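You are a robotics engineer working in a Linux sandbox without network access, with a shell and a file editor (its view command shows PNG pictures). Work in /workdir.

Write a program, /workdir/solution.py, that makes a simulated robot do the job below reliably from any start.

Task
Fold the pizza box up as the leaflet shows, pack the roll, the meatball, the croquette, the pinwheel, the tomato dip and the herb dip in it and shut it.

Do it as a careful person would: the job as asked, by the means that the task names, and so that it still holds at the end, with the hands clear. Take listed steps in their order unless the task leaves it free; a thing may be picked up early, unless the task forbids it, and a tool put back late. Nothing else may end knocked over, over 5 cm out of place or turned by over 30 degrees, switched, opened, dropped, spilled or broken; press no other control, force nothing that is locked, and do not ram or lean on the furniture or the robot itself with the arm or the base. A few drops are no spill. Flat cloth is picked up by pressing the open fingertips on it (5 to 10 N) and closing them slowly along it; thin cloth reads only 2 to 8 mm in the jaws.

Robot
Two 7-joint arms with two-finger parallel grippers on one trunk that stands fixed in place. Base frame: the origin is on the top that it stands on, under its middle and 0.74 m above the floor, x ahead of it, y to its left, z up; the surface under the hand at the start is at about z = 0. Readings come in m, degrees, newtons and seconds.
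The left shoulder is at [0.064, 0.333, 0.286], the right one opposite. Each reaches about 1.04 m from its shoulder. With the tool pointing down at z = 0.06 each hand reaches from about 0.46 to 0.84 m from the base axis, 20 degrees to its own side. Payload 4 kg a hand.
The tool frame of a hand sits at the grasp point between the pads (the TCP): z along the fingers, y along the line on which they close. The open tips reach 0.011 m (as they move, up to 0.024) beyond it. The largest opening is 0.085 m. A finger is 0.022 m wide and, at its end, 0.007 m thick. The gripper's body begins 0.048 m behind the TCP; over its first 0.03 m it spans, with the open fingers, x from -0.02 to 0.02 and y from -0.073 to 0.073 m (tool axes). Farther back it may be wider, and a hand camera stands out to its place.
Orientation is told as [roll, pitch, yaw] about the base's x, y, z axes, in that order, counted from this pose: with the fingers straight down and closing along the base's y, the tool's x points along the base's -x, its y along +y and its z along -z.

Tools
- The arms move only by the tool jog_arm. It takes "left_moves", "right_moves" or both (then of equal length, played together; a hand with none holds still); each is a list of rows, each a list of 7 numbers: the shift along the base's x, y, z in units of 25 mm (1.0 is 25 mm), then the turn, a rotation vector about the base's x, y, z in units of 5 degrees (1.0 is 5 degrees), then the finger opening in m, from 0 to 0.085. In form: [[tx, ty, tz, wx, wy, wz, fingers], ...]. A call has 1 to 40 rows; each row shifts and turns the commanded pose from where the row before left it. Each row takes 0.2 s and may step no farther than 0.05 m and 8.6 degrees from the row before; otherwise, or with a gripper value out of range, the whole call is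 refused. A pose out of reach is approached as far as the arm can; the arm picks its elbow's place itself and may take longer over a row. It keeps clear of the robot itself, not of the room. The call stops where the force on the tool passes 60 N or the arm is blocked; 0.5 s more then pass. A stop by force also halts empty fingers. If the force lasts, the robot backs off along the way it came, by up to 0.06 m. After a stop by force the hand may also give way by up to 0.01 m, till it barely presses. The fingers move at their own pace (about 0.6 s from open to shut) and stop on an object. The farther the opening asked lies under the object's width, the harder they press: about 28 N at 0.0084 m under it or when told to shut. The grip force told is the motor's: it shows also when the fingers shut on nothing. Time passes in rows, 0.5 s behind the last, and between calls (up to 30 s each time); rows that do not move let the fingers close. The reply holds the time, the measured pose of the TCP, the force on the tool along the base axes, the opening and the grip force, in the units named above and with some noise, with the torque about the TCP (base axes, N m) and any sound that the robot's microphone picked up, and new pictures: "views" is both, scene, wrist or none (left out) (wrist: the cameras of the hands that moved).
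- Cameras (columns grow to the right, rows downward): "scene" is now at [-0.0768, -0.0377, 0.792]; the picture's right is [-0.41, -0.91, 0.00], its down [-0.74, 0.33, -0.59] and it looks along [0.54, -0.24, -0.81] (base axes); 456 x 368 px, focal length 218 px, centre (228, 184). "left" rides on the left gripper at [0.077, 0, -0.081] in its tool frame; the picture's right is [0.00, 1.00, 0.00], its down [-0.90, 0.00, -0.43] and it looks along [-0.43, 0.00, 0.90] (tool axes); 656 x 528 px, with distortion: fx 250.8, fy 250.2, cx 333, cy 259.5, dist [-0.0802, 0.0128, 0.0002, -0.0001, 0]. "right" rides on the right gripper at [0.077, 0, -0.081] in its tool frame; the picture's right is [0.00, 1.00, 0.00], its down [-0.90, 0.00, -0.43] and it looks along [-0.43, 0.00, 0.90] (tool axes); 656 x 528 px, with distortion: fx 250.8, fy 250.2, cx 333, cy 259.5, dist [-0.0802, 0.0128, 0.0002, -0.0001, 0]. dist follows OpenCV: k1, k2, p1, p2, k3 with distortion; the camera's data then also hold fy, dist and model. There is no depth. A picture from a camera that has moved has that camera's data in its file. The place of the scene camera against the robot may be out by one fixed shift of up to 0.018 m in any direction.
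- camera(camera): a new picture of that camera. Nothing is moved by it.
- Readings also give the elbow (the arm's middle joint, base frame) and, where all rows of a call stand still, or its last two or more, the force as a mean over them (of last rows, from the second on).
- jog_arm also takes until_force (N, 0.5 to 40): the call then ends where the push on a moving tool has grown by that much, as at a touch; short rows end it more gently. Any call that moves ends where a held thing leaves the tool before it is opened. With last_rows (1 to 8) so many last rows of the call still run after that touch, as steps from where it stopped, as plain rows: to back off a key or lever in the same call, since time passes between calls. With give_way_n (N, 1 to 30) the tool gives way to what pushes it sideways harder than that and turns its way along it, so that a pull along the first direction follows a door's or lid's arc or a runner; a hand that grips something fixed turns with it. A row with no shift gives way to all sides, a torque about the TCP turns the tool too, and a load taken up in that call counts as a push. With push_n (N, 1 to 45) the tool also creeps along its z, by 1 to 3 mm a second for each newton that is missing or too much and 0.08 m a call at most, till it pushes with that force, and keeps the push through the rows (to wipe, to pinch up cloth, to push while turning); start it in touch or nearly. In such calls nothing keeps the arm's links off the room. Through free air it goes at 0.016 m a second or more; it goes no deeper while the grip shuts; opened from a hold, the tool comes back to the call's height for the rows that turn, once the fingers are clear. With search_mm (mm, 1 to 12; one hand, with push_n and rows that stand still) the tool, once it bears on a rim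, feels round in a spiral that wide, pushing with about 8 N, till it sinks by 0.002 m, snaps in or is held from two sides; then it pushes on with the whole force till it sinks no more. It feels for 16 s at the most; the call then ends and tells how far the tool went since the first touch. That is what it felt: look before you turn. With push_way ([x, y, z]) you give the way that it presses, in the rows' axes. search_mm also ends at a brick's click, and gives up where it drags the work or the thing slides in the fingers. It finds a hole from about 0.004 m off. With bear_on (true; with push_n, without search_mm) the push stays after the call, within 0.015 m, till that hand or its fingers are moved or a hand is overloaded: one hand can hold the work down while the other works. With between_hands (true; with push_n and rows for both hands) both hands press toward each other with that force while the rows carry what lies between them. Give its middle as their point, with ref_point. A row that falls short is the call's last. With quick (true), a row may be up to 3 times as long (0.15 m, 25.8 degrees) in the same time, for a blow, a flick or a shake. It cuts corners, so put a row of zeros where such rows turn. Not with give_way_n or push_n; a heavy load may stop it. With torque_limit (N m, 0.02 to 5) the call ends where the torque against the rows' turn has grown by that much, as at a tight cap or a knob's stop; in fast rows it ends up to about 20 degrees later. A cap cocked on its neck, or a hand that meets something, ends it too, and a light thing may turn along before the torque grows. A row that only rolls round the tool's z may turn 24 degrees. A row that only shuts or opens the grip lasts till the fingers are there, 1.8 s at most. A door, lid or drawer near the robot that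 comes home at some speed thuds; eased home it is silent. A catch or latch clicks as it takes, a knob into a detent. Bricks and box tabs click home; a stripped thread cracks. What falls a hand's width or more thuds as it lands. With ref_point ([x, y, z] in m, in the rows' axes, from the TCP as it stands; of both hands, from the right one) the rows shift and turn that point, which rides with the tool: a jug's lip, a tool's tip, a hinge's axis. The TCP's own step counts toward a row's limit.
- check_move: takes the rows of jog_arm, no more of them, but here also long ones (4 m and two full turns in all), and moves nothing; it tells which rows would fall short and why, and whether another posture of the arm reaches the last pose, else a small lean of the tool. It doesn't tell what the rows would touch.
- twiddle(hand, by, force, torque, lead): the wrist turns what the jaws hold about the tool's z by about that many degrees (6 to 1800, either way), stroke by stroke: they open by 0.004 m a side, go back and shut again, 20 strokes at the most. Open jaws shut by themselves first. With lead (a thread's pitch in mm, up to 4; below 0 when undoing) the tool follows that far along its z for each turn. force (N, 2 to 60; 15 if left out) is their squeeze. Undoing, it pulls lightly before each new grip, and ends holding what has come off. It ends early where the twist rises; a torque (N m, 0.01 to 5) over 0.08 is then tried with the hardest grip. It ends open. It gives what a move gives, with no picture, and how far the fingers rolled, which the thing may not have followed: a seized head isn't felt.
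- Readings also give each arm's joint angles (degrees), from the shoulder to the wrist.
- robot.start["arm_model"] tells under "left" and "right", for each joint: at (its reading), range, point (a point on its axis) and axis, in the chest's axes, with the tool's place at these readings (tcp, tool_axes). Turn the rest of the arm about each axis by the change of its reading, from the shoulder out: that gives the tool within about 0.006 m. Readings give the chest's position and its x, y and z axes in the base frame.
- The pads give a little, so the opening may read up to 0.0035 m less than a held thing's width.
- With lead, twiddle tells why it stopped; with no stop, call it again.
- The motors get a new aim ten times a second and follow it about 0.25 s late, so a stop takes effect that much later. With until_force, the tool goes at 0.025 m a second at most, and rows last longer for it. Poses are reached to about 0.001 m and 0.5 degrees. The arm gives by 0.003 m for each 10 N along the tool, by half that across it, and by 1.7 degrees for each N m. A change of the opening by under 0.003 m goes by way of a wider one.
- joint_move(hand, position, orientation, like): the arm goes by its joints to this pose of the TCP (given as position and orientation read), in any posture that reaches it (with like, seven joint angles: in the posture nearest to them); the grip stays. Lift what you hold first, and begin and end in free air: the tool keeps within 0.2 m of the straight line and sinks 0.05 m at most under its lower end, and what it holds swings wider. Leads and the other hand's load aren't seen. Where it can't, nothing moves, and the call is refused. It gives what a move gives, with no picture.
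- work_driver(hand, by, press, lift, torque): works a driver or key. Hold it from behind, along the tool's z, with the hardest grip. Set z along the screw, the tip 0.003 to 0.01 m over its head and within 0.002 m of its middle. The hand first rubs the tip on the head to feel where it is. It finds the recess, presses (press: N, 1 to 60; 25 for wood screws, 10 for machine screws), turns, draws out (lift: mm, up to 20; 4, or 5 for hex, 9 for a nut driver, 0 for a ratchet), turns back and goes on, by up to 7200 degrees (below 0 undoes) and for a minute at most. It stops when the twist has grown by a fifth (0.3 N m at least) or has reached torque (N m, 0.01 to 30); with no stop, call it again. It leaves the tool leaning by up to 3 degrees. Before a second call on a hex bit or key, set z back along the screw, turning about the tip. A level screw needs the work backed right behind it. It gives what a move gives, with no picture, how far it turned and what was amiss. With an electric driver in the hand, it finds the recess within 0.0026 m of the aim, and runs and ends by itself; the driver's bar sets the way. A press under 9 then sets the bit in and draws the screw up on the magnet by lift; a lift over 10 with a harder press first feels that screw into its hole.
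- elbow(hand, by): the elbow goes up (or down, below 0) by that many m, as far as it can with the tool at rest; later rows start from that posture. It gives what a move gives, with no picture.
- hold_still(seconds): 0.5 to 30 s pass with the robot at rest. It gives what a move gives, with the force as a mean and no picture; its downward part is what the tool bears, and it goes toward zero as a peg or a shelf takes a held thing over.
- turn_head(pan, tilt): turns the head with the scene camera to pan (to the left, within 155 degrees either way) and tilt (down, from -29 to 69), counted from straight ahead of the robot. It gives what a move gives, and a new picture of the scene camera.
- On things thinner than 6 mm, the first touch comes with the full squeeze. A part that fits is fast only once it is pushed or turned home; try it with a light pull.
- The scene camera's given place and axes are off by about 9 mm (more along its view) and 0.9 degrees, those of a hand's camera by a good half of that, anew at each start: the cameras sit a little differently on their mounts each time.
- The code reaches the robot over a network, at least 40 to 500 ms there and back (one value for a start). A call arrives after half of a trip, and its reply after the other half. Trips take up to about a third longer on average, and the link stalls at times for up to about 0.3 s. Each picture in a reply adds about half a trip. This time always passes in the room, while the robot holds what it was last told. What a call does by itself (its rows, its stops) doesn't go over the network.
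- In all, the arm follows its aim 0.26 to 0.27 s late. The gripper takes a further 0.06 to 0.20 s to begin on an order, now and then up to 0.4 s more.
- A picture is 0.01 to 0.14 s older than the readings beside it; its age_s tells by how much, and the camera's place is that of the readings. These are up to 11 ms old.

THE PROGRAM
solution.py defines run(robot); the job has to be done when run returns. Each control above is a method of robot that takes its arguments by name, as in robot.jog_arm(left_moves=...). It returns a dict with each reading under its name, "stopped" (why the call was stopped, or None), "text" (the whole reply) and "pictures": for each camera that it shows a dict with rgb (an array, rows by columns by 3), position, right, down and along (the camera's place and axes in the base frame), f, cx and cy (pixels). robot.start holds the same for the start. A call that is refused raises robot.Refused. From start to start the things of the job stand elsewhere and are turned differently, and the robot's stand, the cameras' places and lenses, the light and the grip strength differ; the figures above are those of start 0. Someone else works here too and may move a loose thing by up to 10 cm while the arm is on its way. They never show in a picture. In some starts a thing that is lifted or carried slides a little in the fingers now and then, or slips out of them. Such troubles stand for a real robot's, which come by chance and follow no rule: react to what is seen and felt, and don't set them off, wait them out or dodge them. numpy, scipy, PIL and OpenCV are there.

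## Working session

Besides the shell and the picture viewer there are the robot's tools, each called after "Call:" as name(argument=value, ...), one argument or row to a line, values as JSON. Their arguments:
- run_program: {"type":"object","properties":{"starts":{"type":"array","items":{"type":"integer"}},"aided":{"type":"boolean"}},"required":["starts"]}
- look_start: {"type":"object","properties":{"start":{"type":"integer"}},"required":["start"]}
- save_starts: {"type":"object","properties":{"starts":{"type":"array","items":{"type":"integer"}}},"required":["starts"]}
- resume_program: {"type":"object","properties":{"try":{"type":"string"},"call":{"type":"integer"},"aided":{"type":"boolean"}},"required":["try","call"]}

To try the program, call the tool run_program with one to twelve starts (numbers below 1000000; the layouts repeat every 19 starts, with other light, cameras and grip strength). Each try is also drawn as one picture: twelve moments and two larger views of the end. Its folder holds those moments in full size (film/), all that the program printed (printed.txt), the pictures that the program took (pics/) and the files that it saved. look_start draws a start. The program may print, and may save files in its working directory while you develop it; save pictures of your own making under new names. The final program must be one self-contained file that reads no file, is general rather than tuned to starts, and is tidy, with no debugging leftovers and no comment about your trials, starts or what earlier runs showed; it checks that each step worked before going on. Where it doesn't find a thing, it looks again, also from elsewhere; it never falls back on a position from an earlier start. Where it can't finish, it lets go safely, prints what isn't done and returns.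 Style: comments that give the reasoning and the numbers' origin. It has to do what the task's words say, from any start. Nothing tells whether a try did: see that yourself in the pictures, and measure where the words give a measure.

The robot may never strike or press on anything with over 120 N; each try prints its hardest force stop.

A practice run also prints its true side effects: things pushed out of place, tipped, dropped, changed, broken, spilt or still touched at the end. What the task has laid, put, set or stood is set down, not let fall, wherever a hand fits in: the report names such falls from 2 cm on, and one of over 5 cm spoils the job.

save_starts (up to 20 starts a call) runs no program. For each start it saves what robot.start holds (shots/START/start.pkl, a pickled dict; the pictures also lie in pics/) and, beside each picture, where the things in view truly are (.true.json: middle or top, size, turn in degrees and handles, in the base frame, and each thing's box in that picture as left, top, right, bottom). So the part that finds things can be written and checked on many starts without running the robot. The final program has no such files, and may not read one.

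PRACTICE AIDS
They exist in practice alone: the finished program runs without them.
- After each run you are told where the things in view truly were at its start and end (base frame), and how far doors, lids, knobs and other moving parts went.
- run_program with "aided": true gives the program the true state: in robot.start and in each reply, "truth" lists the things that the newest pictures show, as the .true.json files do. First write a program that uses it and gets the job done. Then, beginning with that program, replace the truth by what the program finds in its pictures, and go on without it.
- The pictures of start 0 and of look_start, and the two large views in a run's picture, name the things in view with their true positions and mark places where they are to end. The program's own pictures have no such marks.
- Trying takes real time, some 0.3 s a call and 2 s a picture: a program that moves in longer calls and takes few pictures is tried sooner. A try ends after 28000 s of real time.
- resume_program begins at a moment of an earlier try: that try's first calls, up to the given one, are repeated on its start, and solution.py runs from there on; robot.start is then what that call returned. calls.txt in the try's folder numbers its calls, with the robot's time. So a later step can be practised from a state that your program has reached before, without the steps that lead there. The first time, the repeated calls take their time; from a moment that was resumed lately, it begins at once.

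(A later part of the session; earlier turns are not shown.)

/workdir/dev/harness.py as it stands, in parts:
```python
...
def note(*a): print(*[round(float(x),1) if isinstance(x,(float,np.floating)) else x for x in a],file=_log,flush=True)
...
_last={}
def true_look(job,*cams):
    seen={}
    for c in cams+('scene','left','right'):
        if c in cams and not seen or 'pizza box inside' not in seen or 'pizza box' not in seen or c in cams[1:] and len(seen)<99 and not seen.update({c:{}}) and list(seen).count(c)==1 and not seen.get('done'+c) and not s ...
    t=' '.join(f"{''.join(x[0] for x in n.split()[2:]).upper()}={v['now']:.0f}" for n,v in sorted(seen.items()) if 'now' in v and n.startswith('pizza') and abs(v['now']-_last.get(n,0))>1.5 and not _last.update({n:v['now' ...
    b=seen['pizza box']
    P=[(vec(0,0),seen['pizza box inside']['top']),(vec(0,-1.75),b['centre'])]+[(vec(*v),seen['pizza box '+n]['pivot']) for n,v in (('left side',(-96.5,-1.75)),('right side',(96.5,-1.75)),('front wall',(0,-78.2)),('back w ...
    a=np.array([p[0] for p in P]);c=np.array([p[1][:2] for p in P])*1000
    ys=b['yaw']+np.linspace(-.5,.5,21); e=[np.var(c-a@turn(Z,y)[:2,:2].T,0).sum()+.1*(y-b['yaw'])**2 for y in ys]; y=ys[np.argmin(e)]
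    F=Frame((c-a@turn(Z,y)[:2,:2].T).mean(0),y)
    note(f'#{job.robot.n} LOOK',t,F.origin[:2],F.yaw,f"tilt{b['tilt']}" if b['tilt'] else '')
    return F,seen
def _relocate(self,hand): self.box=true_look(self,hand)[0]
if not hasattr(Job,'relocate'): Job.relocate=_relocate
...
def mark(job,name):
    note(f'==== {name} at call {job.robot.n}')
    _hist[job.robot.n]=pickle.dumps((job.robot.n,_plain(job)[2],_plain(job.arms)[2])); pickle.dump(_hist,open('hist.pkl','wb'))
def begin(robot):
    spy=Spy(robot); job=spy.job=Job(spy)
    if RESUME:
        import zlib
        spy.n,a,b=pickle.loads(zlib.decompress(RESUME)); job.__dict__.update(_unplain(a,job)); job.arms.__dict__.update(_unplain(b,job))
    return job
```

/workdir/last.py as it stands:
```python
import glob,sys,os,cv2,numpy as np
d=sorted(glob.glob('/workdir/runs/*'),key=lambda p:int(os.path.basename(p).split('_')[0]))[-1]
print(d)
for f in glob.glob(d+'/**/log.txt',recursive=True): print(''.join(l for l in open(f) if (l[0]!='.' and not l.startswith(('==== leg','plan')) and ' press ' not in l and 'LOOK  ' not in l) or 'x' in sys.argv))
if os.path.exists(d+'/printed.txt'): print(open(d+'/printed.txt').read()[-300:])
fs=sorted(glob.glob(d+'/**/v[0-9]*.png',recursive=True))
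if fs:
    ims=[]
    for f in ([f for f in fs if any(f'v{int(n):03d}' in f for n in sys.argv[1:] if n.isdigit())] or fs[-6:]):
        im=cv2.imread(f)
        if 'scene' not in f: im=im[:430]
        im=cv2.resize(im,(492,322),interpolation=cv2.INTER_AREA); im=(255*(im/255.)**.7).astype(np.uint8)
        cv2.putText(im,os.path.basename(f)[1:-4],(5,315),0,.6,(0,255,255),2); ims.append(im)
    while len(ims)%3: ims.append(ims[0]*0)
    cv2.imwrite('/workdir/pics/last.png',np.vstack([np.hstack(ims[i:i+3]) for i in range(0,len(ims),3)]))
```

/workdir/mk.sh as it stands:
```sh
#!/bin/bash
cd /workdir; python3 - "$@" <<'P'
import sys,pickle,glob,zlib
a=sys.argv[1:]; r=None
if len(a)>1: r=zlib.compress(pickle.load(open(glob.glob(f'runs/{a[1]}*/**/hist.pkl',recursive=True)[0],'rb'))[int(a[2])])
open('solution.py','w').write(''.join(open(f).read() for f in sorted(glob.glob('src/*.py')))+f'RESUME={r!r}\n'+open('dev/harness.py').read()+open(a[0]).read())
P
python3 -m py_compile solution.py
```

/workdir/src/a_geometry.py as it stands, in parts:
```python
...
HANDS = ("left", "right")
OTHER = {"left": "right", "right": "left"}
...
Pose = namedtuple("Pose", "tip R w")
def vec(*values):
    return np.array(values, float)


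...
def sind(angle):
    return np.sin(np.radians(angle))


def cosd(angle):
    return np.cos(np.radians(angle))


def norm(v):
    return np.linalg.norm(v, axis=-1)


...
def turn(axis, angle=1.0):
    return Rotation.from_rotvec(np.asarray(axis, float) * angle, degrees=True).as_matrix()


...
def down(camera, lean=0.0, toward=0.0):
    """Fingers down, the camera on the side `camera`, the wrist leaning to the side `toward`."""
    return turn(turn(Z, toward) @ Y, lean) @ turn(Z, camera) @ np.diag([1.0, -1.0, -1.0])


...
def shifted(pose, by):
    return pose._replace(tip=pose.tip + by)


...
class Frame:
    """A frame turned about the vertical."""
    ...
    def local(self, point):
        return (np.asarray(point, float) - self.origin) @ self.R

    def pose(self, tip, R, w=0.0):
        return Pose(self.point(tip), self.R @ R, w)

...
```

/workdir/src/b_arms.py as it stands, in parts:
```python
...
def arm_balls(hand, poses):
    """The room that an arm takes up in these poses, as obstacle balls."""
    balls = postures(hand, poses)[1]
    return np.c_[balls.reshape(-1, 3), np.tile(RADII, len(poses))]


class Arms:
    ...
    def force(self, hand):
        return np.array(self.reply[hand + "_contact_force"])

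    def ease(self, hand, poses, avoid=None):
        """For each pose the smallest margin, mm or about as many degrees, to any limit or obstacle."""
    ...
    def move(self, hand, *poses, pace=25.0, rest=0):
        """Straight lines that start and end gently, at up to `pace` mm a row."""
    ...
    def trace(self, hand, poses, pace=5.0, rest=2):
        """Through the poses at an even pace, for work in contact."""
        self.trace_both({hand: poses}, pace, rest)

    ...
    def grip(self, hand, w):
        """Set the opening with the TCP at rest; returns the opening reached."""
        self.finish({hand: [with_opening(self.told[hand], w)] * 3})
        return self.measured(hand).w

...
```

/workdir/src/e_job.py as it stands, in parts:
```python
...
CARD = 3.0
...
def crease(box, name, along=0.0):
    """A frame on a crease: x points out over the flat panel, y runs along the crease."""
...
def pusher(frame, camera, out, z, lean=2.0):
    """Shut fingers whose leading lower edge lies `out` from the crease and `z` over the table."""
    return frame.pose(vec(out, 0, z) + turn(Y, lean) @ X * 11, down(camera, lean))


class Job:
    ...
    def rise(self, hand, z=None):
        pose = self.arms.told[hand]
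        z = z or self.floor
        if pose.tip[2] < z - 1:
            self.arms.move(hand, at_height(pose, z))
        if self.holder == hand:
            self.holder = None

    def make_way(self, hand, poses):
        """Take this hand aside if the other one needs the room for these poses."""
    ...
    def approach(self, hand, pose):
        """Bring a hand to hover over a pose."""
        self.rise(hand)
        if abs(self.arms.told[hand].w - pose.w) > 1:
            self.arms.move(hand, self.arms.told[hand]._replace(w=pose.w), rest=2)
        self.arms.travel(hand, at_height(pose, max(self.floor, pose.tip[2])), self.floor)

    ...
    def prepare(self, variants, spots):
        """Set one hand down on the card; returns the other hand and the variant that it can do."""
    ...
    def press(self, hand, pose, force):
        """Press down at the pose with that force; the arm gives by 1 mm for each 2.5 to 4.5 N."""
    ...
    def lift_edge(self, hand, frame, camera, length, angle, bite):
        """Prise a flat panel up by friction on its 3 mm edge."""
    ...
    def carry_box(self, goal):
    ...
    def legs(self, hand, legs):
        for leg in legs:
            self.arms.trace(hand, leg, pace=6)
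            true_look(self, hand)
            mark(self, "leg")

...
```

```bash
cd /workdir && cat > dev/e6.py <<'E'
def run(robot):
    j=begin(robot); a=j.arms; L,R=HANDS
    def about(pose,ang):
        h=vec(0,74.7,1.5); T=turn(X,ang)
        return j.box.pose(h+T@(pose.tip-h),T@pose.R,pose.w)
    def route(c,w=0): return [about(Pose(vec(-92,190,14),down(c,40,90),w),t) for t in np.linspace(0,66,12)]
    h,c=j.prepare({c:route(c)[::3]+route(c,30)[-1:] for c in (90,270)},[(u,-38) for u in (-40,0,40)])
    P=route(c); j.approach(h,route(c,30)[0]); a.move(h,route(c,30)[0]); a.grip(h,0)
    j.legs(h,[P[:6],P[6:],P[:4:-1]])
    a.grip(h,30); a.move(h,shifted(a.told[h],-50*a.told[h].R[:,2])); j.floor=170; j.rise(h); j.relocate(h); mark(j,'bw')
    fr=crease(j.box,'back wall')
    def T(c,t,r=122): return pusher(fr,c,-r*cosd(t)+1.5*sind(t),41.6+r*sind(t)+1.5*cosd(t),4)
    def route(c): return [pusher(fr,c,200,65,45)]+[pusher(fr,c,162*cosd(t)+1.5*sind(t),1.5+162*sind(t),min(45,100-t)) for t in range(25,91,13)]+[T(c,t) for t in (78,66,55)]
    h,c=j.prepare({c:route(c) for c in (0,180)},[(u,-38) for u in (-40,0,40)])
    P=route(c); j.approach(h,P[0]); a.move(h,P[0]); mark(j,'ready')
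    j.legs(h,[P[:4],P[4:7],P[7:]])
    o=OTHER[h]; a.move(o,shifted(a.told[o],-a.told[o].R[:,2]*65)); a.move(o,shifted(a.told[o],j.box.R@vec(0,-110,20))); j.holder=None
    true_look(j,o); mark(j,'free')
    for leg in ([50,42],[36,30],[20,14],[7],[0],[-2],[5],[15,30,45]):
        a.trace(h,[T(c,t) for t in leg],pace=6); true_look(j,o,'scene'); mark(j,'leg')
E
./mk.sh dev/e6.py 031 354
```

```text
(no output)
```

Call:
resume_program(
  try="031_start17",
  call=354,
  aided=true,
)

```text
start 17: the program crashed; ended at 792 s after 56 calls; force stops 1, the hardest at 62 N; side effects: dd wheel1 was pushed out of place; dd wheel3 was pushed out of place; pizza box lid is still touched; pizza box flap is still touched; picture: runs/035_start17/film.png
truly, at the start (base frame, m): pizza box middle [0.24, -0.305, 0.002], turned 121.0 degrees; roll middle [0.348, -0.679, 0.019], turned -20.0 degrees; pizza box inside top [0.238, -0.306, 0.003], turned 121.0 degrees; meatball middle [0.367, -0.609, 0.019], turned -20.0 degrees; croquette middle [0.271, -0.658, 0.017], turned -20.0 degrees; pinwheel middle [0.29, -0.588, 0.014], turned -20.0 degrees; tomato dip middle [0.362, -0.007, 0.015], turned 10.0 degrees; herb dip middle [0.12, -0.059, 0.015], turned 151.0 degrees; baking tray middle [0.319, -0.633, 0.006], turned 75.0 degrees; pizza box leaflet middle [-0.071, -0.66, 0.133], turned 105.0 degrees; pizza box left lid wing middle [0.131, -0.495, 0.002], turned to 0.0 degrees (shut 90.0, open 0.0); pin wheel middle [0.3, 0.11, 0.006], turned -79.0 degrees; pizza box left back ear middle [0.217, -0.454, 0.002], turned to 0.0 degrees (shut 90.0, open 0.0); pizza box inner wall middle [0.363, -0.232, 0.002], turned to 0.0 degrees (shut 90.0, open 0.0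); pin wheel middle [0.3, 0.2, 0.006], turned -90.0 degrees; pizza box wall top middle [0.343, -0.243, 0.002], turned to -0.0 degrees (shut 90.0, open 0.0)
truly, at the end (base frame, m): pizza box middle [0.283, 0.076, 0.001], turned 179.0 degrees; pizza box inside top [0.283, 0.074, 0.003], turned 179.0 degrees; croquette middle [0.271, -0.658, 0.017], turned -20.0 degrees; tomato dip middle [0.401, 0.166, 0.015], turned -9.0 degrees; herb dip middle [0.388, 0.212, 0.015], turned 151.0 degrees; pizza box lid middle [0.282, 0.005, 0.112], turned to 12.9 degrees (shut 90.0, open 0.0); pizza box wall top middle [0.284, 0.149, 0.042], turned to 84.6 degrees (shut 90.0, open 0.0); pizza box back wall middle [0.282, -0.003, 0.022], turned to 85.1 degrees (shut 90.0, open 0.0); pizza box inner wall middle [0.284, 0.145, 0.023], turned to 94.3 degrees (shut 90.0, open 0.0); pizza box front wall middle [0.284, 0.152, 0.022], turned to 89.3 degrees (shut 90.0, open 0.0); pizza box lid flap middle [0.282, 0.03, 0.177], turned to 102.4 degrees (shut 90.0, open 0.0); pizza box right lid wing middle [0.191, 0.022, 0.113], turned to 92.2 degrees (shut 90.0, open 0.0); pizza box left front ear middle [0.355, 0.148, 0.022], turned to 89.5 degrees (shut 90.0, open 0.0); pizza box left lid wing middle [0.376, 0.02, 0.113], turned to 84.7 degrees (shut 90.0, open 0.0); pizza box right back ear middle [0.208, 0.003, 0.022], turned to 89.1 degrees (shut 90.0, open 0.0); pizza box left back ear middle [0.356, 0.001, 0.021], turned to 89.1 degrees (shut 90.0, open 0.0)
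truly, parts that move: pizza box left lid wing turns from 90 (shut) to 0 (open) degrees: 0 at the start, 0 to 90.2 on the way, 84.7 at the end; pizza box left back ear turns from 90 (shut) to 0 (open) degrees: 0 at the start, 0 to 90 on the way, 89.1 at the end; pizza box inner wall turns from 90 (shut) to 0 (open) degrees: 0 at the start, 0 to 94.3 on the way, 94.3 at the end; pizza box wall top turns from 90 (shut) to 0 (open) degrees: -0 at the start, -0 to 84.6 on the way, 84.6 at the end; pizza box lid turns from 90 (shut) to 0 (open) degrees: 0.3 at the start, -2.4 to 30.1 on the way, 12.9 at the end; pizza box right lid wing turns from 90 (shut) to 0 (open) degrees: 92.3 at the start, 92.2 to 92.3 on the way, 92.2 at the end; pizza box back wall turns from 90 (shut) to 0 (open) degrees: -0.3 at the start, -0.3 to 90.6 on the way, 85.1 at the end; pizza box lid flap turns from 90 (shut) to 0 (open) degrees: 91.4 at the start, 70.3 to 104.3 on the way, 102.4 at the end
Traceback (most recent call last):
  File "solution.py", line 709, in run
    a.trace(h,[T(c,t) for t in leg],pace=6); true_look(j,o,'scene'); mark(j,'leg')
    ~~~~~~~^^^^^^^^^^^^^^^^^^^^^^^^^^^^^^^^
  File "solution.py", line 278, in trace
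    self.trace_both({hand: poses}, pace, rest)
    ~~~~~~~~~~~~~~~^^^^^^^^^^^^^^^^^^^^^^^^^^^
  File "solution.py", line 287, in trace_both
    self.finish({hand: path[1:] + path[-1:] * rest for hand, path in paths.items()})
    ~~~~~~~~~~~^^^^^^^^^^^^^^^^^^^^^^^^^^^^^^^^^^^^^^^^^^^^^^^^^^^^^^^^^^^^^^^^^^^^^
  File "solution.py", line 291, in finish
    raise Failed("a move was stopped: %s" % self.reply["stopped"])
<run_path>.Failed: a move was stopped: stopped in row 5 (right hand): the force on the tool passed its limit at 62 N (the readings are from after the stop); the commanded pose is now the measured one
```

```bash
cd /workdir && python3 last.py
```

```text
/workdir/runs/035_start17
#368 718s legs r[-91.3 168.6  69.5] e[ 0.7  0.3 -0.5] w2.9 F[ 0.1 -0.6 -5.4] 
#369 LOOK BW=30 FW=89 IW=94 LBE=86 LFE=90 LLW=90 LS=90 LF=91 RS=89 WT=85 [284.3 -51.1] -162.8 
#370 723s legs r[-91.5 112.5 110.8] e[ 0.5  2.4 -1.2] w2.9 F[ 2.   2.5 -4.9] 
#371 LOOK BW=65 [284.6 -51.7] -163.1 
#372 728s legs r[-92.  168.3  71.2] e[ 0.  -0.   1.3] w2.9 F[ 3.   1.7 -0.1] 
#373 LOOK BW=32 L=-2 [284.9 -51.9] -162.9 
#377 LOOK BW=26 RBE=86 [285.1 -52.2] -162.9 
==== bw at call 377
==== ready at call 388
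#390 LOOK BW=48 L=4 RLW=92 [285.6 -53.2] -163.0 
#392 LOOK BW=84 LBE=89 L=8 [285.8 -53.6] -163.2 
#393 774s legs r[ -0.5  24.6 146.5] e[-0.5  7.7  4.9] w0.0 F[ 5.1 20.1 15.9] 
#394 LOOK BW=91 L=30 LF=70 [285.9 -52.9] -163.8 
#397 LOOK LLW=85 L=17 LF=73 [288.3  33.1] 177.6 tilt1
==== free at call 397
#400 LOOK BW=77 L=21 LF=77 [286.7  37.7] 177.4 
#403 LOOK BW=80 L=19 RBE=89 [285.9  52.4] 177.8 
#404 788s run r[ -1.  -32.8  73.8] e[-1.  -0.5  2. ] w0.0 F[0.  1.1 3.4] 
#407 790s run r[ -3.7 -37.3  70.5] e[-3.7 -2.  13.3] w0.0 F[ 1.8  3.2 29.8] 
#409 LOOK BW=86 L=12 LF=104 [283.2  69.7] 178.9 
#410 792s run r[ -5.6 -40.   72.6] e[-5.6 -3.7 30.2] w0.0 F[ 1.7  2.3 10.4]  stopped in row 5 (right hand): the force on the tool passed its limit at 62 N (the readings are from after the stop); th

olution.py", line 291, in finish
    raise Failed("a move was stopped: %s" % self.reply["stopped"])
<run_path>.Failed: a move was stopped: stopped in row 5 (right hand): the force on the tool passed its limit at 62 N (the readings are from after the stop); the commanded pose is now the measured one
```

```bash
cd /workdir && python3 last.py x 392 394 397 | grep -E 'plan|#39[56]'
```

```text
plan 26.1 right 90 [ -0.  -38.    5.3] [1.8 1.  9.8]
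plan 28.4 right 0 [-40.  -38.    5.3] [-1.8 -1.   9.8]
.#395 777s run l[-53.5 -42.8  48.2] e[-1.8  1.9 -0.1] w0.2 F[-0.   0.5 -0.1] 
.#396 779s run l[ -50.9 -154.3   69.8] e[0.8 0.4 1.5] w0.2 F[ 1.3 -1.1 -0.1] 
```

View /workdir/pics/last.png

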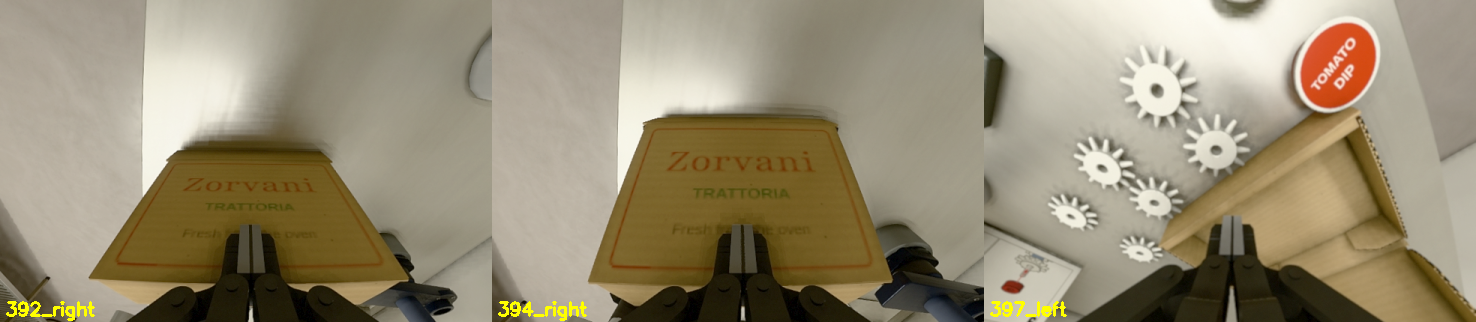

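```bash
cd /workdir && cat > dev/e6.py <<'E'
def run(robot):
    j=begin(robot); a=j.arms; L,R=HANDS
    h,o,c=R,L,0
    fr=crease(j.box,'back wall')
    def T(c,t,r=122): return pusher(fr,c,-r*cosd(t)+1.5*sind(t),41.6+r*sind(t)+1.5*cosd(t),4)
    def route(c): return [pusher(fr,c,200,65,45)]+[pusher(fr,c,162*cosd(t)+1.5*sind(t),1.5+162*sind(t),min(45,100-t)) for t in range(25,91,13)]+[T(c,t) for t in (78,66,55,46)]
    P=route(c)
    j.rise(o,70); hold=j.box.pose((0,-30,CARD+11*sind(33)),down(270,33,270))
    j.floor=70; j.approach(o,hold); a.move(o,shifted(hold,4*Z)); j.press(o,hold,15); mark(j,'held')
    j.legs(h,[P[:7],P[7:9],P[9:]])
    a.move(o,shifted(a.told[o],-a.told[o].R[:,2]*65)); a.move(o,shifted(a.told[o],j.box.R@vec(0,-80,40))); j.holder=None
    j.relocate(o); mark(j,'free'); fr=crease(j.box,'back wall')
    for leg in ([42],[36,30],[20,14],[7],[0],[-2],[5],[15,30,45]):
        a.trace(h,[T(c,t) for t in leg],pace=6); true_look(j,o,'scene'); mark(j,'leg')
        if norm(a.force(h))>30: break
E
./mk.sh dev/e6.py 035 388
```

```text
(no output)
```

Call:
resume_program(
  try="035_start17",
  call=388,
  aided=true,
)

```text
start 17: the program crashed; ended at 792 s after 13 calls; force stops 0; side effects: pizza box lid is still touched; picture: runs/036_start17/film.png
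truly, at the start (base frame, m): pizza box middle [0.24, -0.305, 0.002], turned 121.0 degrees; roll middle [0.348, -0.679, 0.019], turned -20.0 degrees; pizza box inside top [0.238, -0.306, 0.003], turned 121.0 degrees; meatball middle [0.367, -0.609, 0.019], turned -20.0 degrees; croquette middle [0.271, -0.658, 0.017], turned -20.0 degrees; pinwheel middle [0.29, -0.588, 0.014], turned -20.0 degrees; tomato dip middle [0.362, -0.007, 0.015], turned 10.0 degrees; herb dip middle [0.12, -0.059, 0.015], turned 151.0 degrees; baking tray middle [0.319, -0.633, 0.006], turned 75.0 degrees; pizza box leaflet middle [-0.071, -0.66, 0.133], turned 105.0 degrees; pizza box left lid wing middle [0.131, -0.495, 0.002], turned to 0.0 degrees (shut 90.0, open 0.0); pin wheel middle [0.3, 0.11, 0.006], turned -79.0 degrees; pizza box left back ear middle [0.217, -0.454, 0.002], turned to 0.0 degrees (shut 90.0, open 0.0); pizza box inner wall middle [0.363, -0.232, 0.002], turned to 0.0 degrees (shut 90.0, open 0.0); pin wheel middle [0.3, 0.2, 0.006], turned -90.0 degrees; pizza box wall top middle [0.343, -0.243, 0.002], turned to -0.0 degrees (shut 90.0, open 0.0)
truly, at the end (base frame, m): pizza box middle [0.284, -0.049, 0.002], turned -163.0 degrees; pizza box inside top [0.285, -0.051, 0.003], turned -163.0 degrees; tomato dip middle [0.388, 0.119, 0.015], turned 10.0 degrees; herb dip middle [0.388, 0.21, 0.015], turned 151.0 degrees; pizza box wall top middle [0.263, 0.021, 0.042], turned to 84.6 degrees (shut 90.0, open 0.0); pizza box lid flap middle [0.275, -0.018, 0.135], turned to 90.7 degrees (shut 90.0, open 0.0); pizza box lid middle [0.292, -0.075, 0.094], turned to 42.3 degrees (shut 90.0, open 0.0); pizza box left side middle [0.377, -0.021, 0.022], turned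 to 89.9 degrees (shut 90.0, open 0.0); pizza box right side middle [0.192, -0.078, 0.022], turned to 89.3 degrees (shut 90.0, open 0.0); pizza box left lid wing middle [0.376, -0.036, 0.086], turned to 90.1 degrees (shut 90.0, open 0.0); pizza box right lid wing middle [0.201, -0.09, 0.086], turned to 92.2 degrees (shut 90.0, open 0.0); pizza box back wall middle [0.307, -0.122, 0.022], turned to 90.6 degrees (shut 90.0, open 0.0); pin wheel middle [0.21, 0.11, 0.006], turned -57.0 degrees; pizza box left back ear middle [0.376, -0.098, 0.021], turned to 90.1 degrees (shut 90.0, open 0.0); pizza box right back ear middle [0.235, -0.141, 0.022], turned to 90.1 degrees (shut 90.0, open 0.0); pin wheel middle [0.12, 0.11, 0.006], turned -35.0 degrees
truly, parts that move: pizza box left lid wing turns from 90 (shut) to 0 (open) degrees: 0 at the start, 0 to 90.2 on the way, 90.1 at the end; pizza box left back ear turns from 90 (shut) to 0 (open) degrees: 0 at the start, 0 to 90.1 on the way, 90.1 at the end; pizza box inner wall turns from 90 (shut) to 0 (open) degrees: 0 at the start, 0 to 94.3 on the way, 94.3 at the end; pizza box wall top turns from 90 (shut) to 0 (open) degrees: -0 at the start, -0 to 84.6 on the way, 84.6 at the end; pizza box lid turns from 90 (shut) to 0 (open) degrees: 0.3 at the start, -2.4 to 43.2 on the way, 42.3 at the end; pizza box right lid wing turns from 90 (shut) to 0 (open) degrees: 92.3 at the start, 92.2 to 92.3 on the way, 92.2 at the end; pizza box back wall turns from 90 (shut) to 0 (open) degrees: -0.3 at the start, -0.3 to 90.6 on the way, 90.6 at the end; pizza box lid flap turns from 90 (shut) to 0 (open) degrees: 91.4 at the start, 90.5 to 91.4 on the way, 90.7 at the end
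Traceback (most recent call last):
  File "solution.py", line 700, in run
    a.move(o,shifted(a.told[o],-a.told[o].R[:,2]*65)); a.move(o,shifted(a.told[o],j.box.R@vec(0,-80,40))); j.holder=None
    ~~~~~~^^^^^^^^^^^^^^^^^^^^^^^^^^^^^^^^^^^^^^^^^^^
  File "solution.py", line 274, in move
    self.finish({hand: path + path[-1:] * rest})
    ~~~~~~~~~~~^^^^^^^^^^^^^^^^^^^^^^^^^^^^^^^^^
  File "solution.py", line 290, in finish
    if not self.play(paths):
           ~~~~~~~~~^^^^^^^
  File "solution.py", line 258, in play
    raise Failed("a pose was out of reach")
<run_path>.Failed: a pose was out of reach
```

```bash
cd /workdir && python3 last.py x | cut -c1-140
```

```text
/workdir/runs/036_start17
.#389 761s rise l[-39.4 -38.2  70.7] e[ 0.6 -0.2  0.7] w0.2 F[ 0.   0.4 -0.1] 
.#390 768s approach l[  0.4 -30.1  69.8] JM[  48   27    0  144 -148   25   -8]
.#391 771s run l[ -0.7 -29.9  12.6] e[-0.7  0.1 -0.4] w0.2 F[ 0.   0.4 -0.1] 
.#392 772s press l[ -1.  -29.4   8.6] e[-1.   0.6  2.9] w0.2 F[-1.2 -0.8  5.1] 
.#393 774s press l[ -1.1 -29.4   8.3] e[-1.1  0.6  6.2] w0.2 F[-0.2 -2.9 14.7] 
==== held at call 393
.#394 782s legs r[  1.3 112.5 157. ] e[ 1.3 -0.   0.1] w0.1 F[ 0.   0.4 -0.3] 
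#395 785s legs r[  0.9  87.1 162. ] e[0.9 0.1 0.4] w0.1 F[-0.   2.3 -0.5] 
#396 LOOK BW=84 FW=89 LBE=89 LLW=90 LS=90 L=8 LF=91 RLW=92 RS=89 WT=85 [285.3 -53.1] -162.8 
==== leg at call 396
.#397 788s legs r[ -1.3  35.7 153.5] e[-1.3 -1.7  0.6] w0.1 F[-0.   1.6 -0.6] 
#398 LOOK BW=91 L=24 [285.3 -53.1] -162.8 
==== leg at call 398
.#399 791s legs r[ -0.9   1.6 130.9] e[-0.9 -0.4  1.3] w0.1 F[ 0.2 -0.6  1.4] 
#400 LOOK L=43 [285.3 -53.2] -162.8 
==== leg at call 400
#401 792s run l[ -1.5 -35.1  12.9] e[ -1.5  30.3 -43.7] w0.2 F[ 0.5 -0.9  0.6]  left hand out of reach, approached as far as the arm can: ro

ath + path[-1:] * rest})
    ~~~~~~~~~~~^^^^^^^^^^^^^^^^^^^^^^^^^^^^^^^^^
  File "solution.py", line 290, in finish
    if not self.play(paths):
           ~~~~~~~~~^^^^^^^
  File "solution.py", line 258, in play
    raise Failed("a pose was out of reach")
<run_path>.Failed: a pose was out of reach
```

```bash
cd /workdir && cat > dev/e6.py <<'E'
def run(robot):
    j=begin(robot); a=j.arms; L,R=HANDS
    h,o,c=R,L,0
    fr=crease(j.box,'back wall')
    def T(c,t,r=122): return pusher(fr,c,-r*cosd(t)+1.5*sind(t),41.6+r*sind(t)+1.5*cosd(t),4)
    B=j.box
    P=[B.pose((0,-30,14),down(270,33,270)),B.pose((-55,-30,14),down(270,33,270)),B.pose((-55,-60,58),down(270,28,262)),B.pose((-75,-110,70),down(270,15,250)),B.pose((-85,-150,100),down(270,0,250))]
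    note(a.ease(o,P))
    a.move(o,*P); j.holder=None
    j.relocate(o); mark(j,'free'); fr=crease(j.box,'back wall')
    for leg in ([42],[36,30],[20,14],[7],[0],[-2],[5],[15,30,45]):
        a.trace(h,[T(c,t) for t in leg],pace=6); true_look(j,o,'scene'); mark(j,'leg')
        if norm(a.force(h))>30: break
E
./mk.sh dev/e6.py 036 400
```

```text
(no output)
```

Call:
resume_program(
  try="036_start17",
  call=400,
  aided=true,
)

```text
start 17: the program crashed; ended at 806 s after 14 calls; force stops 0; side effects: pizza box lid is still touched; picture: runs/037_start17/film.png
truly, at the start (base frame, m): pizza box middle [0.24, -0.305, 0.002], turned 121.0 degrees; roll middle [0.348, -0.679, 0.019], turned -20.0 degrees; pizza box inside top [0.238, -0.306, 0.003], turned 121.0 degrees; meatball middle [0.367, -0.609, 0.019], turned -20.0 degrees; croquette middle [0.271, -0.658, 0.017], turned -20.0 degrees; pinwheel middle [0.29, -0.588, 0.014], turned -20.0 degrees; tomato dip middle [0.362, -0.007, 0.015], turned 10.0 degrees; herb dip middle [0.12, -0.059, 0.015], turned 151.0 degrees; baking tray middle [0.319, -0.633, 0.006], turned 75.0 degrees; pizza box leaflet middle [-0.071, -0.66, 0.133], turned 105.0 degrees; pizza box left lid wing middle [0.131, -0.495, 0.002], turned to 0.0 degrees (shut 90.0, open 0.0); pin wheel middle [0.3, 0.11, 0.006], turned -79.0 degrees; pizza box left back ear middle [0.217, -0.454, 0.002], turned to 0.0 degrees (shut 90.0, open 0.0); pizza box inner wall middle [0.363, -0.232, 0.002], turned to 0.0 degrees (shut 90.0, open 0.0); pin wheel middle [0.3, 0.2, 0.006], turned -90.0 degrees; pizza box wall top middle [0.343, -0.243, 0.002], turned to -0.0 degrees (shut 90.0, open 0.0)
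truly, at the end (base frame, m): pizza box middle [0.279, -0.029, 0.002], turned -163.0 degrees; croquette middle [0.271, -0.658, 0.017], turned -20.0 degrees; tomato dip middle [0.388, 0.119, 0.015], turned 10.0 degrees; herb dip middle [0.388, 0.21, 0.015], turned 151.0 degrees; pizza box lid middle [0.281, -0.037, 0.063], turned to 71.9 degrees (shut 90.0, open 0.0); pizza box lid flap middle [0.26, 0.033, 0.069], turned to 90.6 degrees (shut 90.0, open 0.0); pizza box wall top middle [0.257, 0.041, 0.042], turned to 84.6 degrees (shut 90.0, open 0.0); pizza box inner wall middle [0.258, 0.037, 0.023], turned to 94.3 degrees (shut 90.0, open 0.0); pizza box front wall middle [0.256, 0.044, 0.022], turned to 89.3 degrees (shut 90.0, open 0.0); pizza box right lid wing middle [0.192, -0.057, 0.05], turned to 92.2 degrees (shut 90.0, open 0.0); pizza box left lid wing middle [0.367, -0.003, 0.049], turned to 90.1 degrees (shut 90.0, open 0.0); pizza box back wall middle [0.301, -0.102, 0.022], turned to 90.6 degrees (shut 90.0, open 0.0); pin wheel middle [0.3, 0.11, 0.006], turned -79.0 degrees; pizza box right side middle [0.186, -0.058, 0.022], turned to 89.3 degrees (shut 90.0, open 0.0); pizza box left side middle [0.371, -0.001, 0.022], turned to 89.9 degrees (shut 90.0, open 0.0); pin wheel middle [0.3, 0.2, 0.006], turned -90.0 degrees
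truly, parts that move: pizza box left lid wing turns from 90 (shut) to 0 (open) degrees: 0 at the start, 0 to 90.1 on the way, 90.1 at the end; pizza box left back ear turns from 90 (shut) to 0 (open) degrees: 0 at the start, 0 to 90 on the way, 90 at the end; pizza box inner wall turns from 90 (shut) to 0 (open) degrees: 0 at the start, 0 to 94.3 on the way, 94.3 at the end; pizza box wall top turns from 90 (shut) to 0 (open) degrees: -0 at the start, -0 to 84.6 on the way, 84.6 at the end; pizza box left front ear turns from 90 (shut) to 0 (open) degrees: 89.5 at the start, 89.5 to 89.5 on the way, 89.5 at the end; pizza box front wall turns from 90 (shut) to 0 (open) degrees: 89.3 at the start, 89.3 to 89.3 on the way, 89.3 at the end; pizza box left side turns from 90 (shut) to 0 (open) degrees: 89.9 at the start, 89.9 to 89.9 on the way, 89.9 at the end; pizza box lid flap turns from 90 (shut) to 0 (open) degrees: 91.4 at the start, 90.5 to 91.4 on the way, 90.6 at the end
Traceback (most recent call last):
  File "solution.py", line 701, in run
    a.trace(h,[T(c,t) for t in leg],pace=6); true_look(j,o,'scene'); mark(j,'leg')
                                             ~~~~~~~~~^^^^^^^^^^^^^
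  File "solution.py", line 658, in true_look
    P=[(vec(0,0),seen['pizza box inside']['top']),(vec(0,-1.75),b['centre'])]+[(vec(*v),seen['pizza box '+n]['pivot']) for n,v in (('left side',(-96.5,-1.75)),('right side',(96.5,-1.75)),('front wall',(0,-78.2)),('back wall',(0,74.7))) if 'pizza box '+n in seen]
                 ~~~~^^^^^^^^^^^^^^^^^^^^
KeyError: 'pizza box inside'
```

```bash
cd /workdir && python3 last.py x | grep -v == | cut -c1-140
```

```text
/workdir/runs/037_start17
[-4.4 16.  17.6 24.1 16.7]
.#401 798s run l[ -85.9 -149.9  100. ] e[-0.9  0.1  0. ] w0.3 F[ 1.4  0.1 -0.1] 
#402 LOOK BW=91 FW=89 LLW=90 L=43 LF=91 RLW=92 WT=85 [285.1 -52. ] -163.0 
.#403 799s run r[ -0.8  -5.3 123.6] e[-0.8 -1.3  0. ] w0.0 F[ 0.2 -0.1  0.9] 
#405 LOOK LBE=90 LS=90 RS=89 [281.9 -40.7] -163.1 
.#406 802s run r[ -1.9 -20.  103.4] e[-1.9 -0.8  0.3] w0.0 F[-0.8  0.1  0.6] 
#408 LOOK IW=94 L=54 [279.9 -32.9] -162.9 
.#409 805s run r[  0.8 -32.9  72.3] e[ 0.8 -0.6  0.5] w0.0 F[-0.3  0.2  1.2] 

nside']['top']),(vec(0,-1.75),b['centre'])]+[(vec(*v),seen['pizza box '+n]['pivot']) for n,v in (('left side',(-96.5,-1.75)),('right side',(
                 ~~~~^^^^^^^^^^^^^^^^^^^^
KeyError: 'pizza box inside'
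```

```bash
cd /workdir && python3 - <<'P'
s=open('dev/harness.py').read()
a=s.index("def true_look"); b=s.index("def _relocate")
s=s[:a]+'''def true_frame(seen):
    b=seen.get('pizza box')
    if not b: return None
    P=[(vec(0,-1.75),b['centre'])]+[(vec(*v),seen['pizza box '+n][k]) for n,k,v in (('inside','top',(0,0)),('left side','pivot',(-96.5,-1.75)),('right side','pivot',(96.5,-1.75)),('front wall','pivot',(0,-78.2)),('back wall','pivot',(0,74.7))) if 'pizza box '+n in seen]
    a=np.array([p[0] for p in P]);c=np.array([p[1][:2] for p in P])*1000
    ys=b['yaw']+np.linspace(-.5,.5,21); e=[np.var(c-a@turn(Z,y)[:2,:2].T,0).sum()+.1*(y-b['yaw'])**2 for y in ys]; y=ys[np.argmin(e)]
    return Frame((c-a@turn(Z,y)[:2,:2].T).mean(0),y)
def true_look(job,*cams):
    seen={}
    for c in cams: seen.update({t['name']:t for t in job.robot.camera(camera=c).get('truth') or []})
    for c in ('scene','left','right'):
        if 'pizza box' not in seen and c not in cams: seen.update({t['name']:t for t in job.robot.camera(camera=c).get('truth') or []})
    t=' '.join(f"{''.join(x[0] for x in n.split()[2:]).upper()}={v['now']:.0f}" for n,v in sorted(seen.items()) if 'now' in v and n.startswith('pizza') and abs(v['now']-_last.get(n,0))>1.5 and not _last.update({n:v['now']}))
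    F=true_frame(seen) or job.box; b=seen.get('pizza box',{'tilt':'?'})
    note(f'#{job.robot.n} LOOK',t,F.origin[:2],F.yaw,f"tilt{b['tilt']}" if b['tilt'] else '')
    return F,seen
'''+s[b:]
s+='''def run(robot):
    import traceback
    j=begin(robot)
    try: main(j,j.arms,*HANDS)
    except Exception as e: note('EXC',repr(e),[f'{f.name}:{f.lineno}' for f in traceback.extract_tb(e.__traceback__)][1:])
'''
open('dev/harness.py','w').write(s)
P
cat > dev/e6.py <<'E'
def main(j,a,L,R):
    h,o,c=R,L,0
    fr=crease(j.box,'back wall')
    def T(c,t,r=122): return pusher(fr,c,-r*cosd(t)+1.5*sind(t),41.6+r*sind(t)+1.5*cosd(t),4)
    j.relocate('scene'); fr=crease(j.box,'back wall')
    a.trace(h,[T(c,28,104),T(c,18,110)])
    j.relocate('scene'); fr=crease(j.box,'back wall')
    for leg in ([12],[7],[0],[-2],[5],[15,30,45]):
        a.trace(h,[T(c,t) for t in leg],pace=6); true_look(j,o,'scene'); mark(j,'leg')
        if norm(a.force(h))>30: break
E
./mk.sh dev/e6.py 037 408
```

```text
(no output)
```

Call:
resume_program(
  try="037_start17",
  call=408,
  aided=true,
)

```text
start 17: the program ran to its end; ended at 813 s after 13 calls; force stops 0; side effects: pizza box lid is still touched; picture: runs/038_start17/film.png
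truly, at the start (base frame, m): pizza box middle [0.24, -0.305, 0.002], turned 121.0 degrees; roll middle [0.348, -0.679, 0.019], turned -20.0 degrees; pizza box inside top [0.238, -0.306, 0.003], turned 121.0 degrees; meatball middle [0.367, -0.609, 0.019], turned -20.0 degrees; croquette middle [0.271, -0.658, 0.017], turned -20.0 degrees; pinwheel middle [0.29, -0.588, 0.014], turned -20.0 degrees; tomato dip middle [0.362, -0.007, 0.015], turned 10.0 degrees; herb dip middle [0.12, -0.059, 0.015], turned 151.0 degrees; baking tray middle [0.319, -0.633, 0.006], turned 75.0 degrees; pizza box leaflet middle [-0.071, -0.66, 0.133], turned 105.0 degrees; pizza box left lid wing middle [0.131, -0.495, 0.002], turned to 0.0 degrees (shut 90.0, open 0.0); pin wheel middle [0.3, 0.11, 0.006], turned -79.0 degrees; pizza box left back ear middle [0.217, -0.454, 0.002], turned to 0.0 degrees (shut 90.0, open 0.0); pizza box inner wall middle [0.363, -0.232, 0.002], turned to 0.0 degrees (shut 90.0, open 0.0); pin wheel middle [0.3, 0.2, 0.006], turned -90.0 degrees; pizza box wall top middle [0.343, -0.243, 0.002], turned to -0.0 degrees (shut 90.0, open 0.0)
truly, at the end (base frame, m): roll middle [0.348, -0.679, 0.019], turned -20.0 degrees; croquette middle [0.271, -0.658, 0.017], turned -20.0 degrees; tomato dip middle [0.388, 0.119, 0.015], turned 10.0 degrees; herb dip middle [0.388, 0.21, 0.015], turned 151.0 degrees; pizza box lid middle [0.269, -0.008, 0.057], turned to 76.4 degrees (shut 90.0, open 0.0); pizza box lid flap middle [0.248, 0.062, 0.058], turned to 90.9 degrees (shut 90.0, open 0.0); pizza box wall top middle [0.246, 0.069, 0.041], turned to 95.2 degrees (shut 90.0, open 0.0); pizza box front wall middle [0.245, 0.072, 0.022], turned to 89.2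 degrees (shut 90.0, open 0.0); pizza box left lid wing middle [0.356, 0.024, 0.043], turned to 90.0 degrees (shut 90.0, open 0.0); pizza box right lid wing middle [0.18, -0.029, 0.043], turned to 92.2 degrees (shut 90.0, open 0.0); pizza box back wall middle [0.29, -0.075, 0.022], turned to 90.7 degrees (shut 90.0, open 0.0); pizza box left side middle [0.36, 0.026, 0.022], turned to 89.9 degrees (shut 90.0, open 0.0); pizza box right side middle [0.175, -0.03, 0.022], turned to 89.6 degrees (shut 90.0, open 0.0); pin wheel middle [0.298, 0.118, 0.006], turned -82.0 degrees; pin wheel middle [0.21, 0.11, 0.006], turned -57.0 degrees; pin wheel middle [0.3, 0.2, 0.006], turned -90.0 degrees
truly, parts that move: pizza box left lid wing turns from 90 (shut) to 0 (open) degrees: 0 at the start, 0 to 90.1 on the way, 90 at the end; pizza box left back ear turns from 90 (shut) to 0 (open) degrees: 0 at the start, 0 to 90.1 on the way, 90 at the end; pizza box inner wall turns from 90 (shut) to 0 (open) degrees: 0 at the start, 0 to 94.3 on the way, 94.3 at the end; pizza box wall top turns from 90 (shut) to 0 (open) degrees: -0 at the start, -0 to 95.2 on the way, 95.2 at the end; pizza box front wall turns from 90 (shut) to 0 (open) degrees: 89.3 at the start, 89.2 to 89.3 on the way, 89.2 at the end; pizza box lid flap turns from 90 (shut) to 0 (open) degrees: 90.5 at the start, 90.5 to 91 on the way, 90.9 at the end; pizza box lid turns from 90 (shut) to 0 (open) degrees: 43.2 at the start, 42.8 to 76.4 on the way, 76.4 at the end; pizza box left side turns from 90 (shut) to 0 (open) degrees: 89.9 at the start, 89.9 to 89.9 on the way, 89.9 at the end
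```

```bash
cd /workdir && python3 last.py x | grep -v == | cut -c1-160
```

```text
/workdir/runs/038_start17
#409 LOOK BW=91 FW=89 IW=94 LBE=90 LLW=90 LS=90 L=54 LF=91 RLW=92 RS=89 WT=85 [279.9 -32.9] -162.9 
.#410 805s main r[  0.5 -19.8  76.5] e[ 0.5 -1.3  0.3] w0.1 F[0.2 0.1 1.8] 
#411 LOOK L=69 [275.5 -23.9] -162.7 
.#412 808s main r[  0.5 -34.2  69.1] e[ 0.5 -0.8  1.5] w0.1 F[ 0.2 -0.2  0.8] 
#414 LOOK L=74 [267.7  -4.3] -163.4 
#415 810s main r[ -0.2 -35.4  65. ] e[-0.2 -0.1  7.8] w0.1 F[ 0.4  2.7 12.4] 
#417 LOOK L=76 [267.7  -3.9] -163.2 
#418 812s main r[ -0.4 -35.7  63.7] e[-0.4  0.6 21.4] w0.1 F[10.  13.1 48.4] 
#421 LOOK WT=95 [275.5 -23.9] -162.7 tilt?
```

```bash
cd /workdir && cat > dev/e6.py <<'E'
def main(j,a,L,R):
    h,o,c=R,L,0
    fr=crease(j.box,'back wall'); ff=crease(j.box,'front wall',-60)
    def T(c,t,r=100): return pusher(fr,c,-r*cosd(t)+1.5*sind(t),41.6+r*sind(t)+1.5*cosd(t),4)
    P=[pusher(ff,0,15,60,25),pusher(ff,0,5,45.5,25),pusher(ff,0,-14,45.5,25)]
    note(a.ease(o,P), j.box.local(P[-1].tip))
    a.move(o,P[0]); a.trace(o,P,pace=4); true_look(j,o,'scene'); mark(j,'leg')
    a.move(o,pusher(ff,0,60,90,20)); j.relocate(o); fr=crease(j.box,'back wall')
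    for leg in ([7],[3],[0],[-3],[5],[15,30,45]):
        a.trace(h,[T(c,t) for t in leg],pace=6); true_look(j,o,'scene'); mark(j,'leg')
        if norm(a.force(h))>40: break
    j.robot.hold_still(seconds=10); true_look(j,o,'scene')
E
./mk.sh dev/e6.py 038 417
```

```text
(no output)
```

Call:
resume_program(
  try="038_start17",
  call=417,
  aided=true,
)

```text
start 17: the program ran to its end; ended at 845 s after 27 calls; force stops 0; side effects: pizza box lid is still touched; picture: runs/039_start17/film.png
truly, at the start (base frame, m): pizza box middle [0.24, -0.305, 0.002], turned 121.0 degrees; roll middle [0.348, -0.679, 0.019], turned -20.0 degrees; pizza box inside top [0.238, -0.306, 0.003], turned 121.0 degrees; meatball middle [0.367, -0.609, 0.019], turned -20.0 degrees; croquette middle [0.271, -0.658, 0.017], turned -20.0 degrees; pinwheel middle [0.29, -0.588, 0.014], turned -20.0 degrees; tomato dip middle [0.362, -0.007, 0.015], turned 10.0 degrees; herb dip middle [0.12, -0.059, 0.015], turned 151.0 degrees; baking tray middle [0.319, -0.633, 0.006], turned 75.0 degrees; pizza box leaflet middle [-0.071, -0.66, 0.133], turned 105.0 degrees; pizza box left lid wing middle [0.131, -0.495, 0.002], turned to 0.0 degrees (shut 90.0, open 0.0); pin wheel middle [0.3, 0.11, 0.006], turned -79.0 degrees; pizza box left back ear middle [0.217, -0.454, 0.002], turned to 0.0 degrees (shut 90.0, open 0.0); pizza box inner wall middle [0.363, -0.232, 0.002], turned to 0.0 degrees (shut 90.0, open 0.0); pin wheel middle [0.3, 0.2, 0.006], turned -90.0 degrees; pizza box wall top middle [0.343, -0.243, 0.002], turned to -0.0 degrees (shut 90.0, open 0.0)
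truly, at the end (base frame, m): pizza box middle [0.262, -0.015, 0.002], turned -173.0 degrees; pizza box inside top [0.262, -0.017, 0.003], turned -173.0 degrees; tomato dip middle [0.388, 0.119, 0.015], turned 10.0 degrees; herb dip middle [0.388, 0.21, 0.015], turned 151.0 degrees; pizza box lid flap middle [0.259, 0.015, 0.123], turned to 91.4 degrees (shut 90.0, open 0.0); pizza box lid middle [0.266, -0.048, 0.088], turned to 63.2 degrees (shut 90.0, open 0.0); pin wheel middle [0.298, 0.118, 0.006], turned -82.0 degrees; pizza box right lid wing middle [0.174, -0.047, 0.078], turned to 91.7 degrees (shut 90.0, open 0.0); pizza box left lid wing middle [0.356, -0.025, 0.078], turned to 90.0 degrees (shut 90.0, open 0.0); pizza box wall top middle [0.254, 0.058, 0.041], turned to 92.8 degrees (shut 90.0, open 0.0); pin wheel middle [0.3, 0.2, 0.006], turned -90.0 degrees; pizza box front wall middle [0.253, 0.061, 0.022], turned to 89.3 degrees (shut 90.0, open 0.0); pizza box inner wall middle [0.254, 0.054, 0.022], turned to 86.2 degrees (shut 90.0, open 0.0); pin wheel middle [0.21, 0.11, 0.006], turned -57.0 degrees; pizza box back wall middle [0.272, -0.096, 0.021], turned to 75.4 degrees (shut 90.0, open 0.0); pin wheel middle [0.21, 0.2, 0.006], turned -68.0 degrees
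truly, parts that move: pizza box left lid wing turns from 90 (shut) to 0 (open) degrees: 0 at the start, 0 to 90.1 on the way, 90 at the end; pizza box left back ear turns from 90 (shut) to 0 (open) degrees: 0 at the start, 0 to 90 on the way, 90 at the end; pizza box inner wall turns from 90 (shut) to 0 (open) degrees: 0 at the start, 0 to 94.3 on the way, 86.2 at the end; pizza box wall top turns from 90 (shut) to 0 (open) degrees: -0 at the start, -0 to 92.8 on the way, 92.8 at the end; pizza box lid turns from 90 (shut) to 0 (open) degrees: 53.8 at the start, 53.8 to 93.9 on the way, 63.2 at the end; pizza box lid flap turns from 90 (shut) to 0 (open) degrees: 90.6 at the start, 90.4 to 104.4 on the way, 91.4 at the end; pizza box right lid wing turns from 90 (shut) to 0 (open) degrees: 92.2 at the start, 91.7 to 92.2 on the way, 91.7 at the end; pizza box back wall turns from 90 (shut) to 0 (open) degrees: 90.6 at the start, 75.4 to 90.6 on the way, 75.4 at the end
```

```bash
cd /workdir && python3 last.py x | grep -v == | cut -c1-160
```

```text
/workdir/runs/039_start17
[-9.1 -7.   3.1] [-60.  -74.2  40.9]
.#418 813s main l[ -61.  -102.9   54.9] e[-1.   0.3 -0.4] w0.2 F[-0.2  0.8  0.2] 
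#419 817s main l[-60.2 -74.6  42.9] e[-0.2 -0.4  2.1] w0.2 F[ 0.2 -2.3  6.9] 
#421 LOOK BW=89 FW=90 IW=86 LLW=90 LS=90 L=82 LF=104 RLW=92 WT=93 [262.2 -16.8] -173.3 
.#422 820s main l[ -61.1 -149.3   85.2] e[-1.1 -0.8 -1.1] w0.2 F[-0.4 -0.2  0.2] 
#423 LOOK LF=93 [262.2 -16.8] -173.3 
.#424 821s main r[  0.  -14.   56.8] e[ 0.  -0.6  2.3] w0.1 F[0.4 1.3 0.5] 
#426 LOOK RS=89 [262.2 -16.9] -173.2 
.#427 823s main r[  0.2 -15.2  48.4] e[ 0.2 -1.1  0.8] w0.1 F[-0.8  0.2  0.2] 
#429 LOOK L=88 LF=91 [262.2 -17.1] -173.2 
.#430 825s main r[  0.4 -15.3  44. ] e[ 0.4 -1.   1.7] w0.1 F[-0.  -0.3  1.9] 
#432 LOOK L=91 [262.2 -17.7] -173.3 
#433 827s main r[  0.1 -15.5  39.3] e[ 0.1 -1.3  2.2] w0.1 F[ 0.6 -1.2  3.1] 
#435 LOOK L=94 [262.2 -17.7] -173.3 
.#436 829s main r[  0.8 -14.3  52.6] e[ 0.8 -0.5  1.6] w0.1 F[0.4 0.3 0. ] 
#438 LOOK BW=87 L=87 [262.2 -17.7] -173.3 
.#439 833s main r[  0.1  14.6 112.4] e[ 0.1 -1.4 -0.2] w0.1 F[0.3 0.2 0.6] 
#441 LOOK BW=75 L=63 [262.2 -16.8] -173.2 
#444 LOOK  [262.2 -16.8] -173.2 
```

```bash
cd /workdir
cat > dev/e6.py <<'E'
def precrease(self,name,length,spots,places,top=66):
    rising = [((length - 4) * cosd(a) + 1.5 * sind(a), max(2, length * sind(a) - 10.5)) for a in np.linspace(18, top, 7)]
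    variants = {(al,c):[pusher(crease(self.box,name,al),c,*p) for p in ((length+7,0),rising[-1])] for al in places for c in (0,180)}
    hand,(al,c)=self.prepare(variants,spots)
    self.approach(hand,variants[al,c][0]); self.relocate(hand)
    self.lift_edge(hand,crease(self.box,name,al),c,length,55,9); self.relocate(hand)
    fr=crease(self.box,name,al)
    self.arms.trace(hand,[pusher(fr,c,*p) for p in [(length+6,3)]+rising],pace=7,rest=1); self.relocate(hand)
    self.arms.trace(hand,[pusher(fr,c,length+6,20)],pace=9,rest=0); self.rise(hand); self.relocate(hand)
def jaw(fr,c,t,s,w,lean=35):
    bw=min(t,90)
    p=vec(40*cosd(bw)+(143-s)*cosd(t)+1.5*sind(t),0,1.5+40*sind(bw)+(143-s)*sind(t)-1.5*cosd(t))
    return hook(fr,c,p[0],p[2],w,lean)
def hook(fr,c,out,z,w,lean=35): return fr.pose(vec(out,0,z)-turn(Y,lean)@X*w/2,down(c,lean),w)
def main(j,a,L,R):
    j.floor=75
    j.carry_box(Frame((285,-50),197)); mark(j,'moved')
    precrease(j,'left wing',32,[(u,v) for u in (0,45) for v in (170,210)],(-15,15))
    precrease(j,'right wing',32,[(u,v) for u in (0,-45) for v in (170,210)],(-15,15))
    precrease(j,'flap',32,[(u,150) for u in (-30,0,30)],(-25,0,25)); mark(j,'creased')
    def route(c):
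        fr=crease(j.box,'back wall')
        return [hook(fr,c,222,6,70),hook(fr,c,200,6,70)]+[hook(fr,c,r*cosd(t),6+r*sind(t),70) for t,r in ((8,199),(16,197),(25,192),(35,186),(45,180))]+[jaw(fr,c,t,s,85) for t,s in ((60,10),(75,20),(90,30),(105,38),(120,42))]
    j.floor=100
    h=R;o=L; j.rise(L); j.rise(R)
    hold=j.box.pose((-30,-28,CARD+11*sind(30)),down(270,30,270))
    j.make_way(R,[hold]); j.approach(o,hold); a.move(o,shifted(hold,4*Z)); j.press(o,hold,30); j.holder=o
    j.relocate('scene')
    c=max((90,270),key=lambda c:a.ease(h,route(c)).min()); P=route(c); note(c,a.ease(h,P,arm_balls(o,[hold])))
    j.approach(h,P[0]); a.move(h,P[0]); mark(j,'ready')
    j.legs(h,[P[:3],P[3:5],P[5:7],P[7:10],P[10:]]); mark(j,'up')
E
./mk.sh dev/e6.py 030 282
```

```text
(no output)
```

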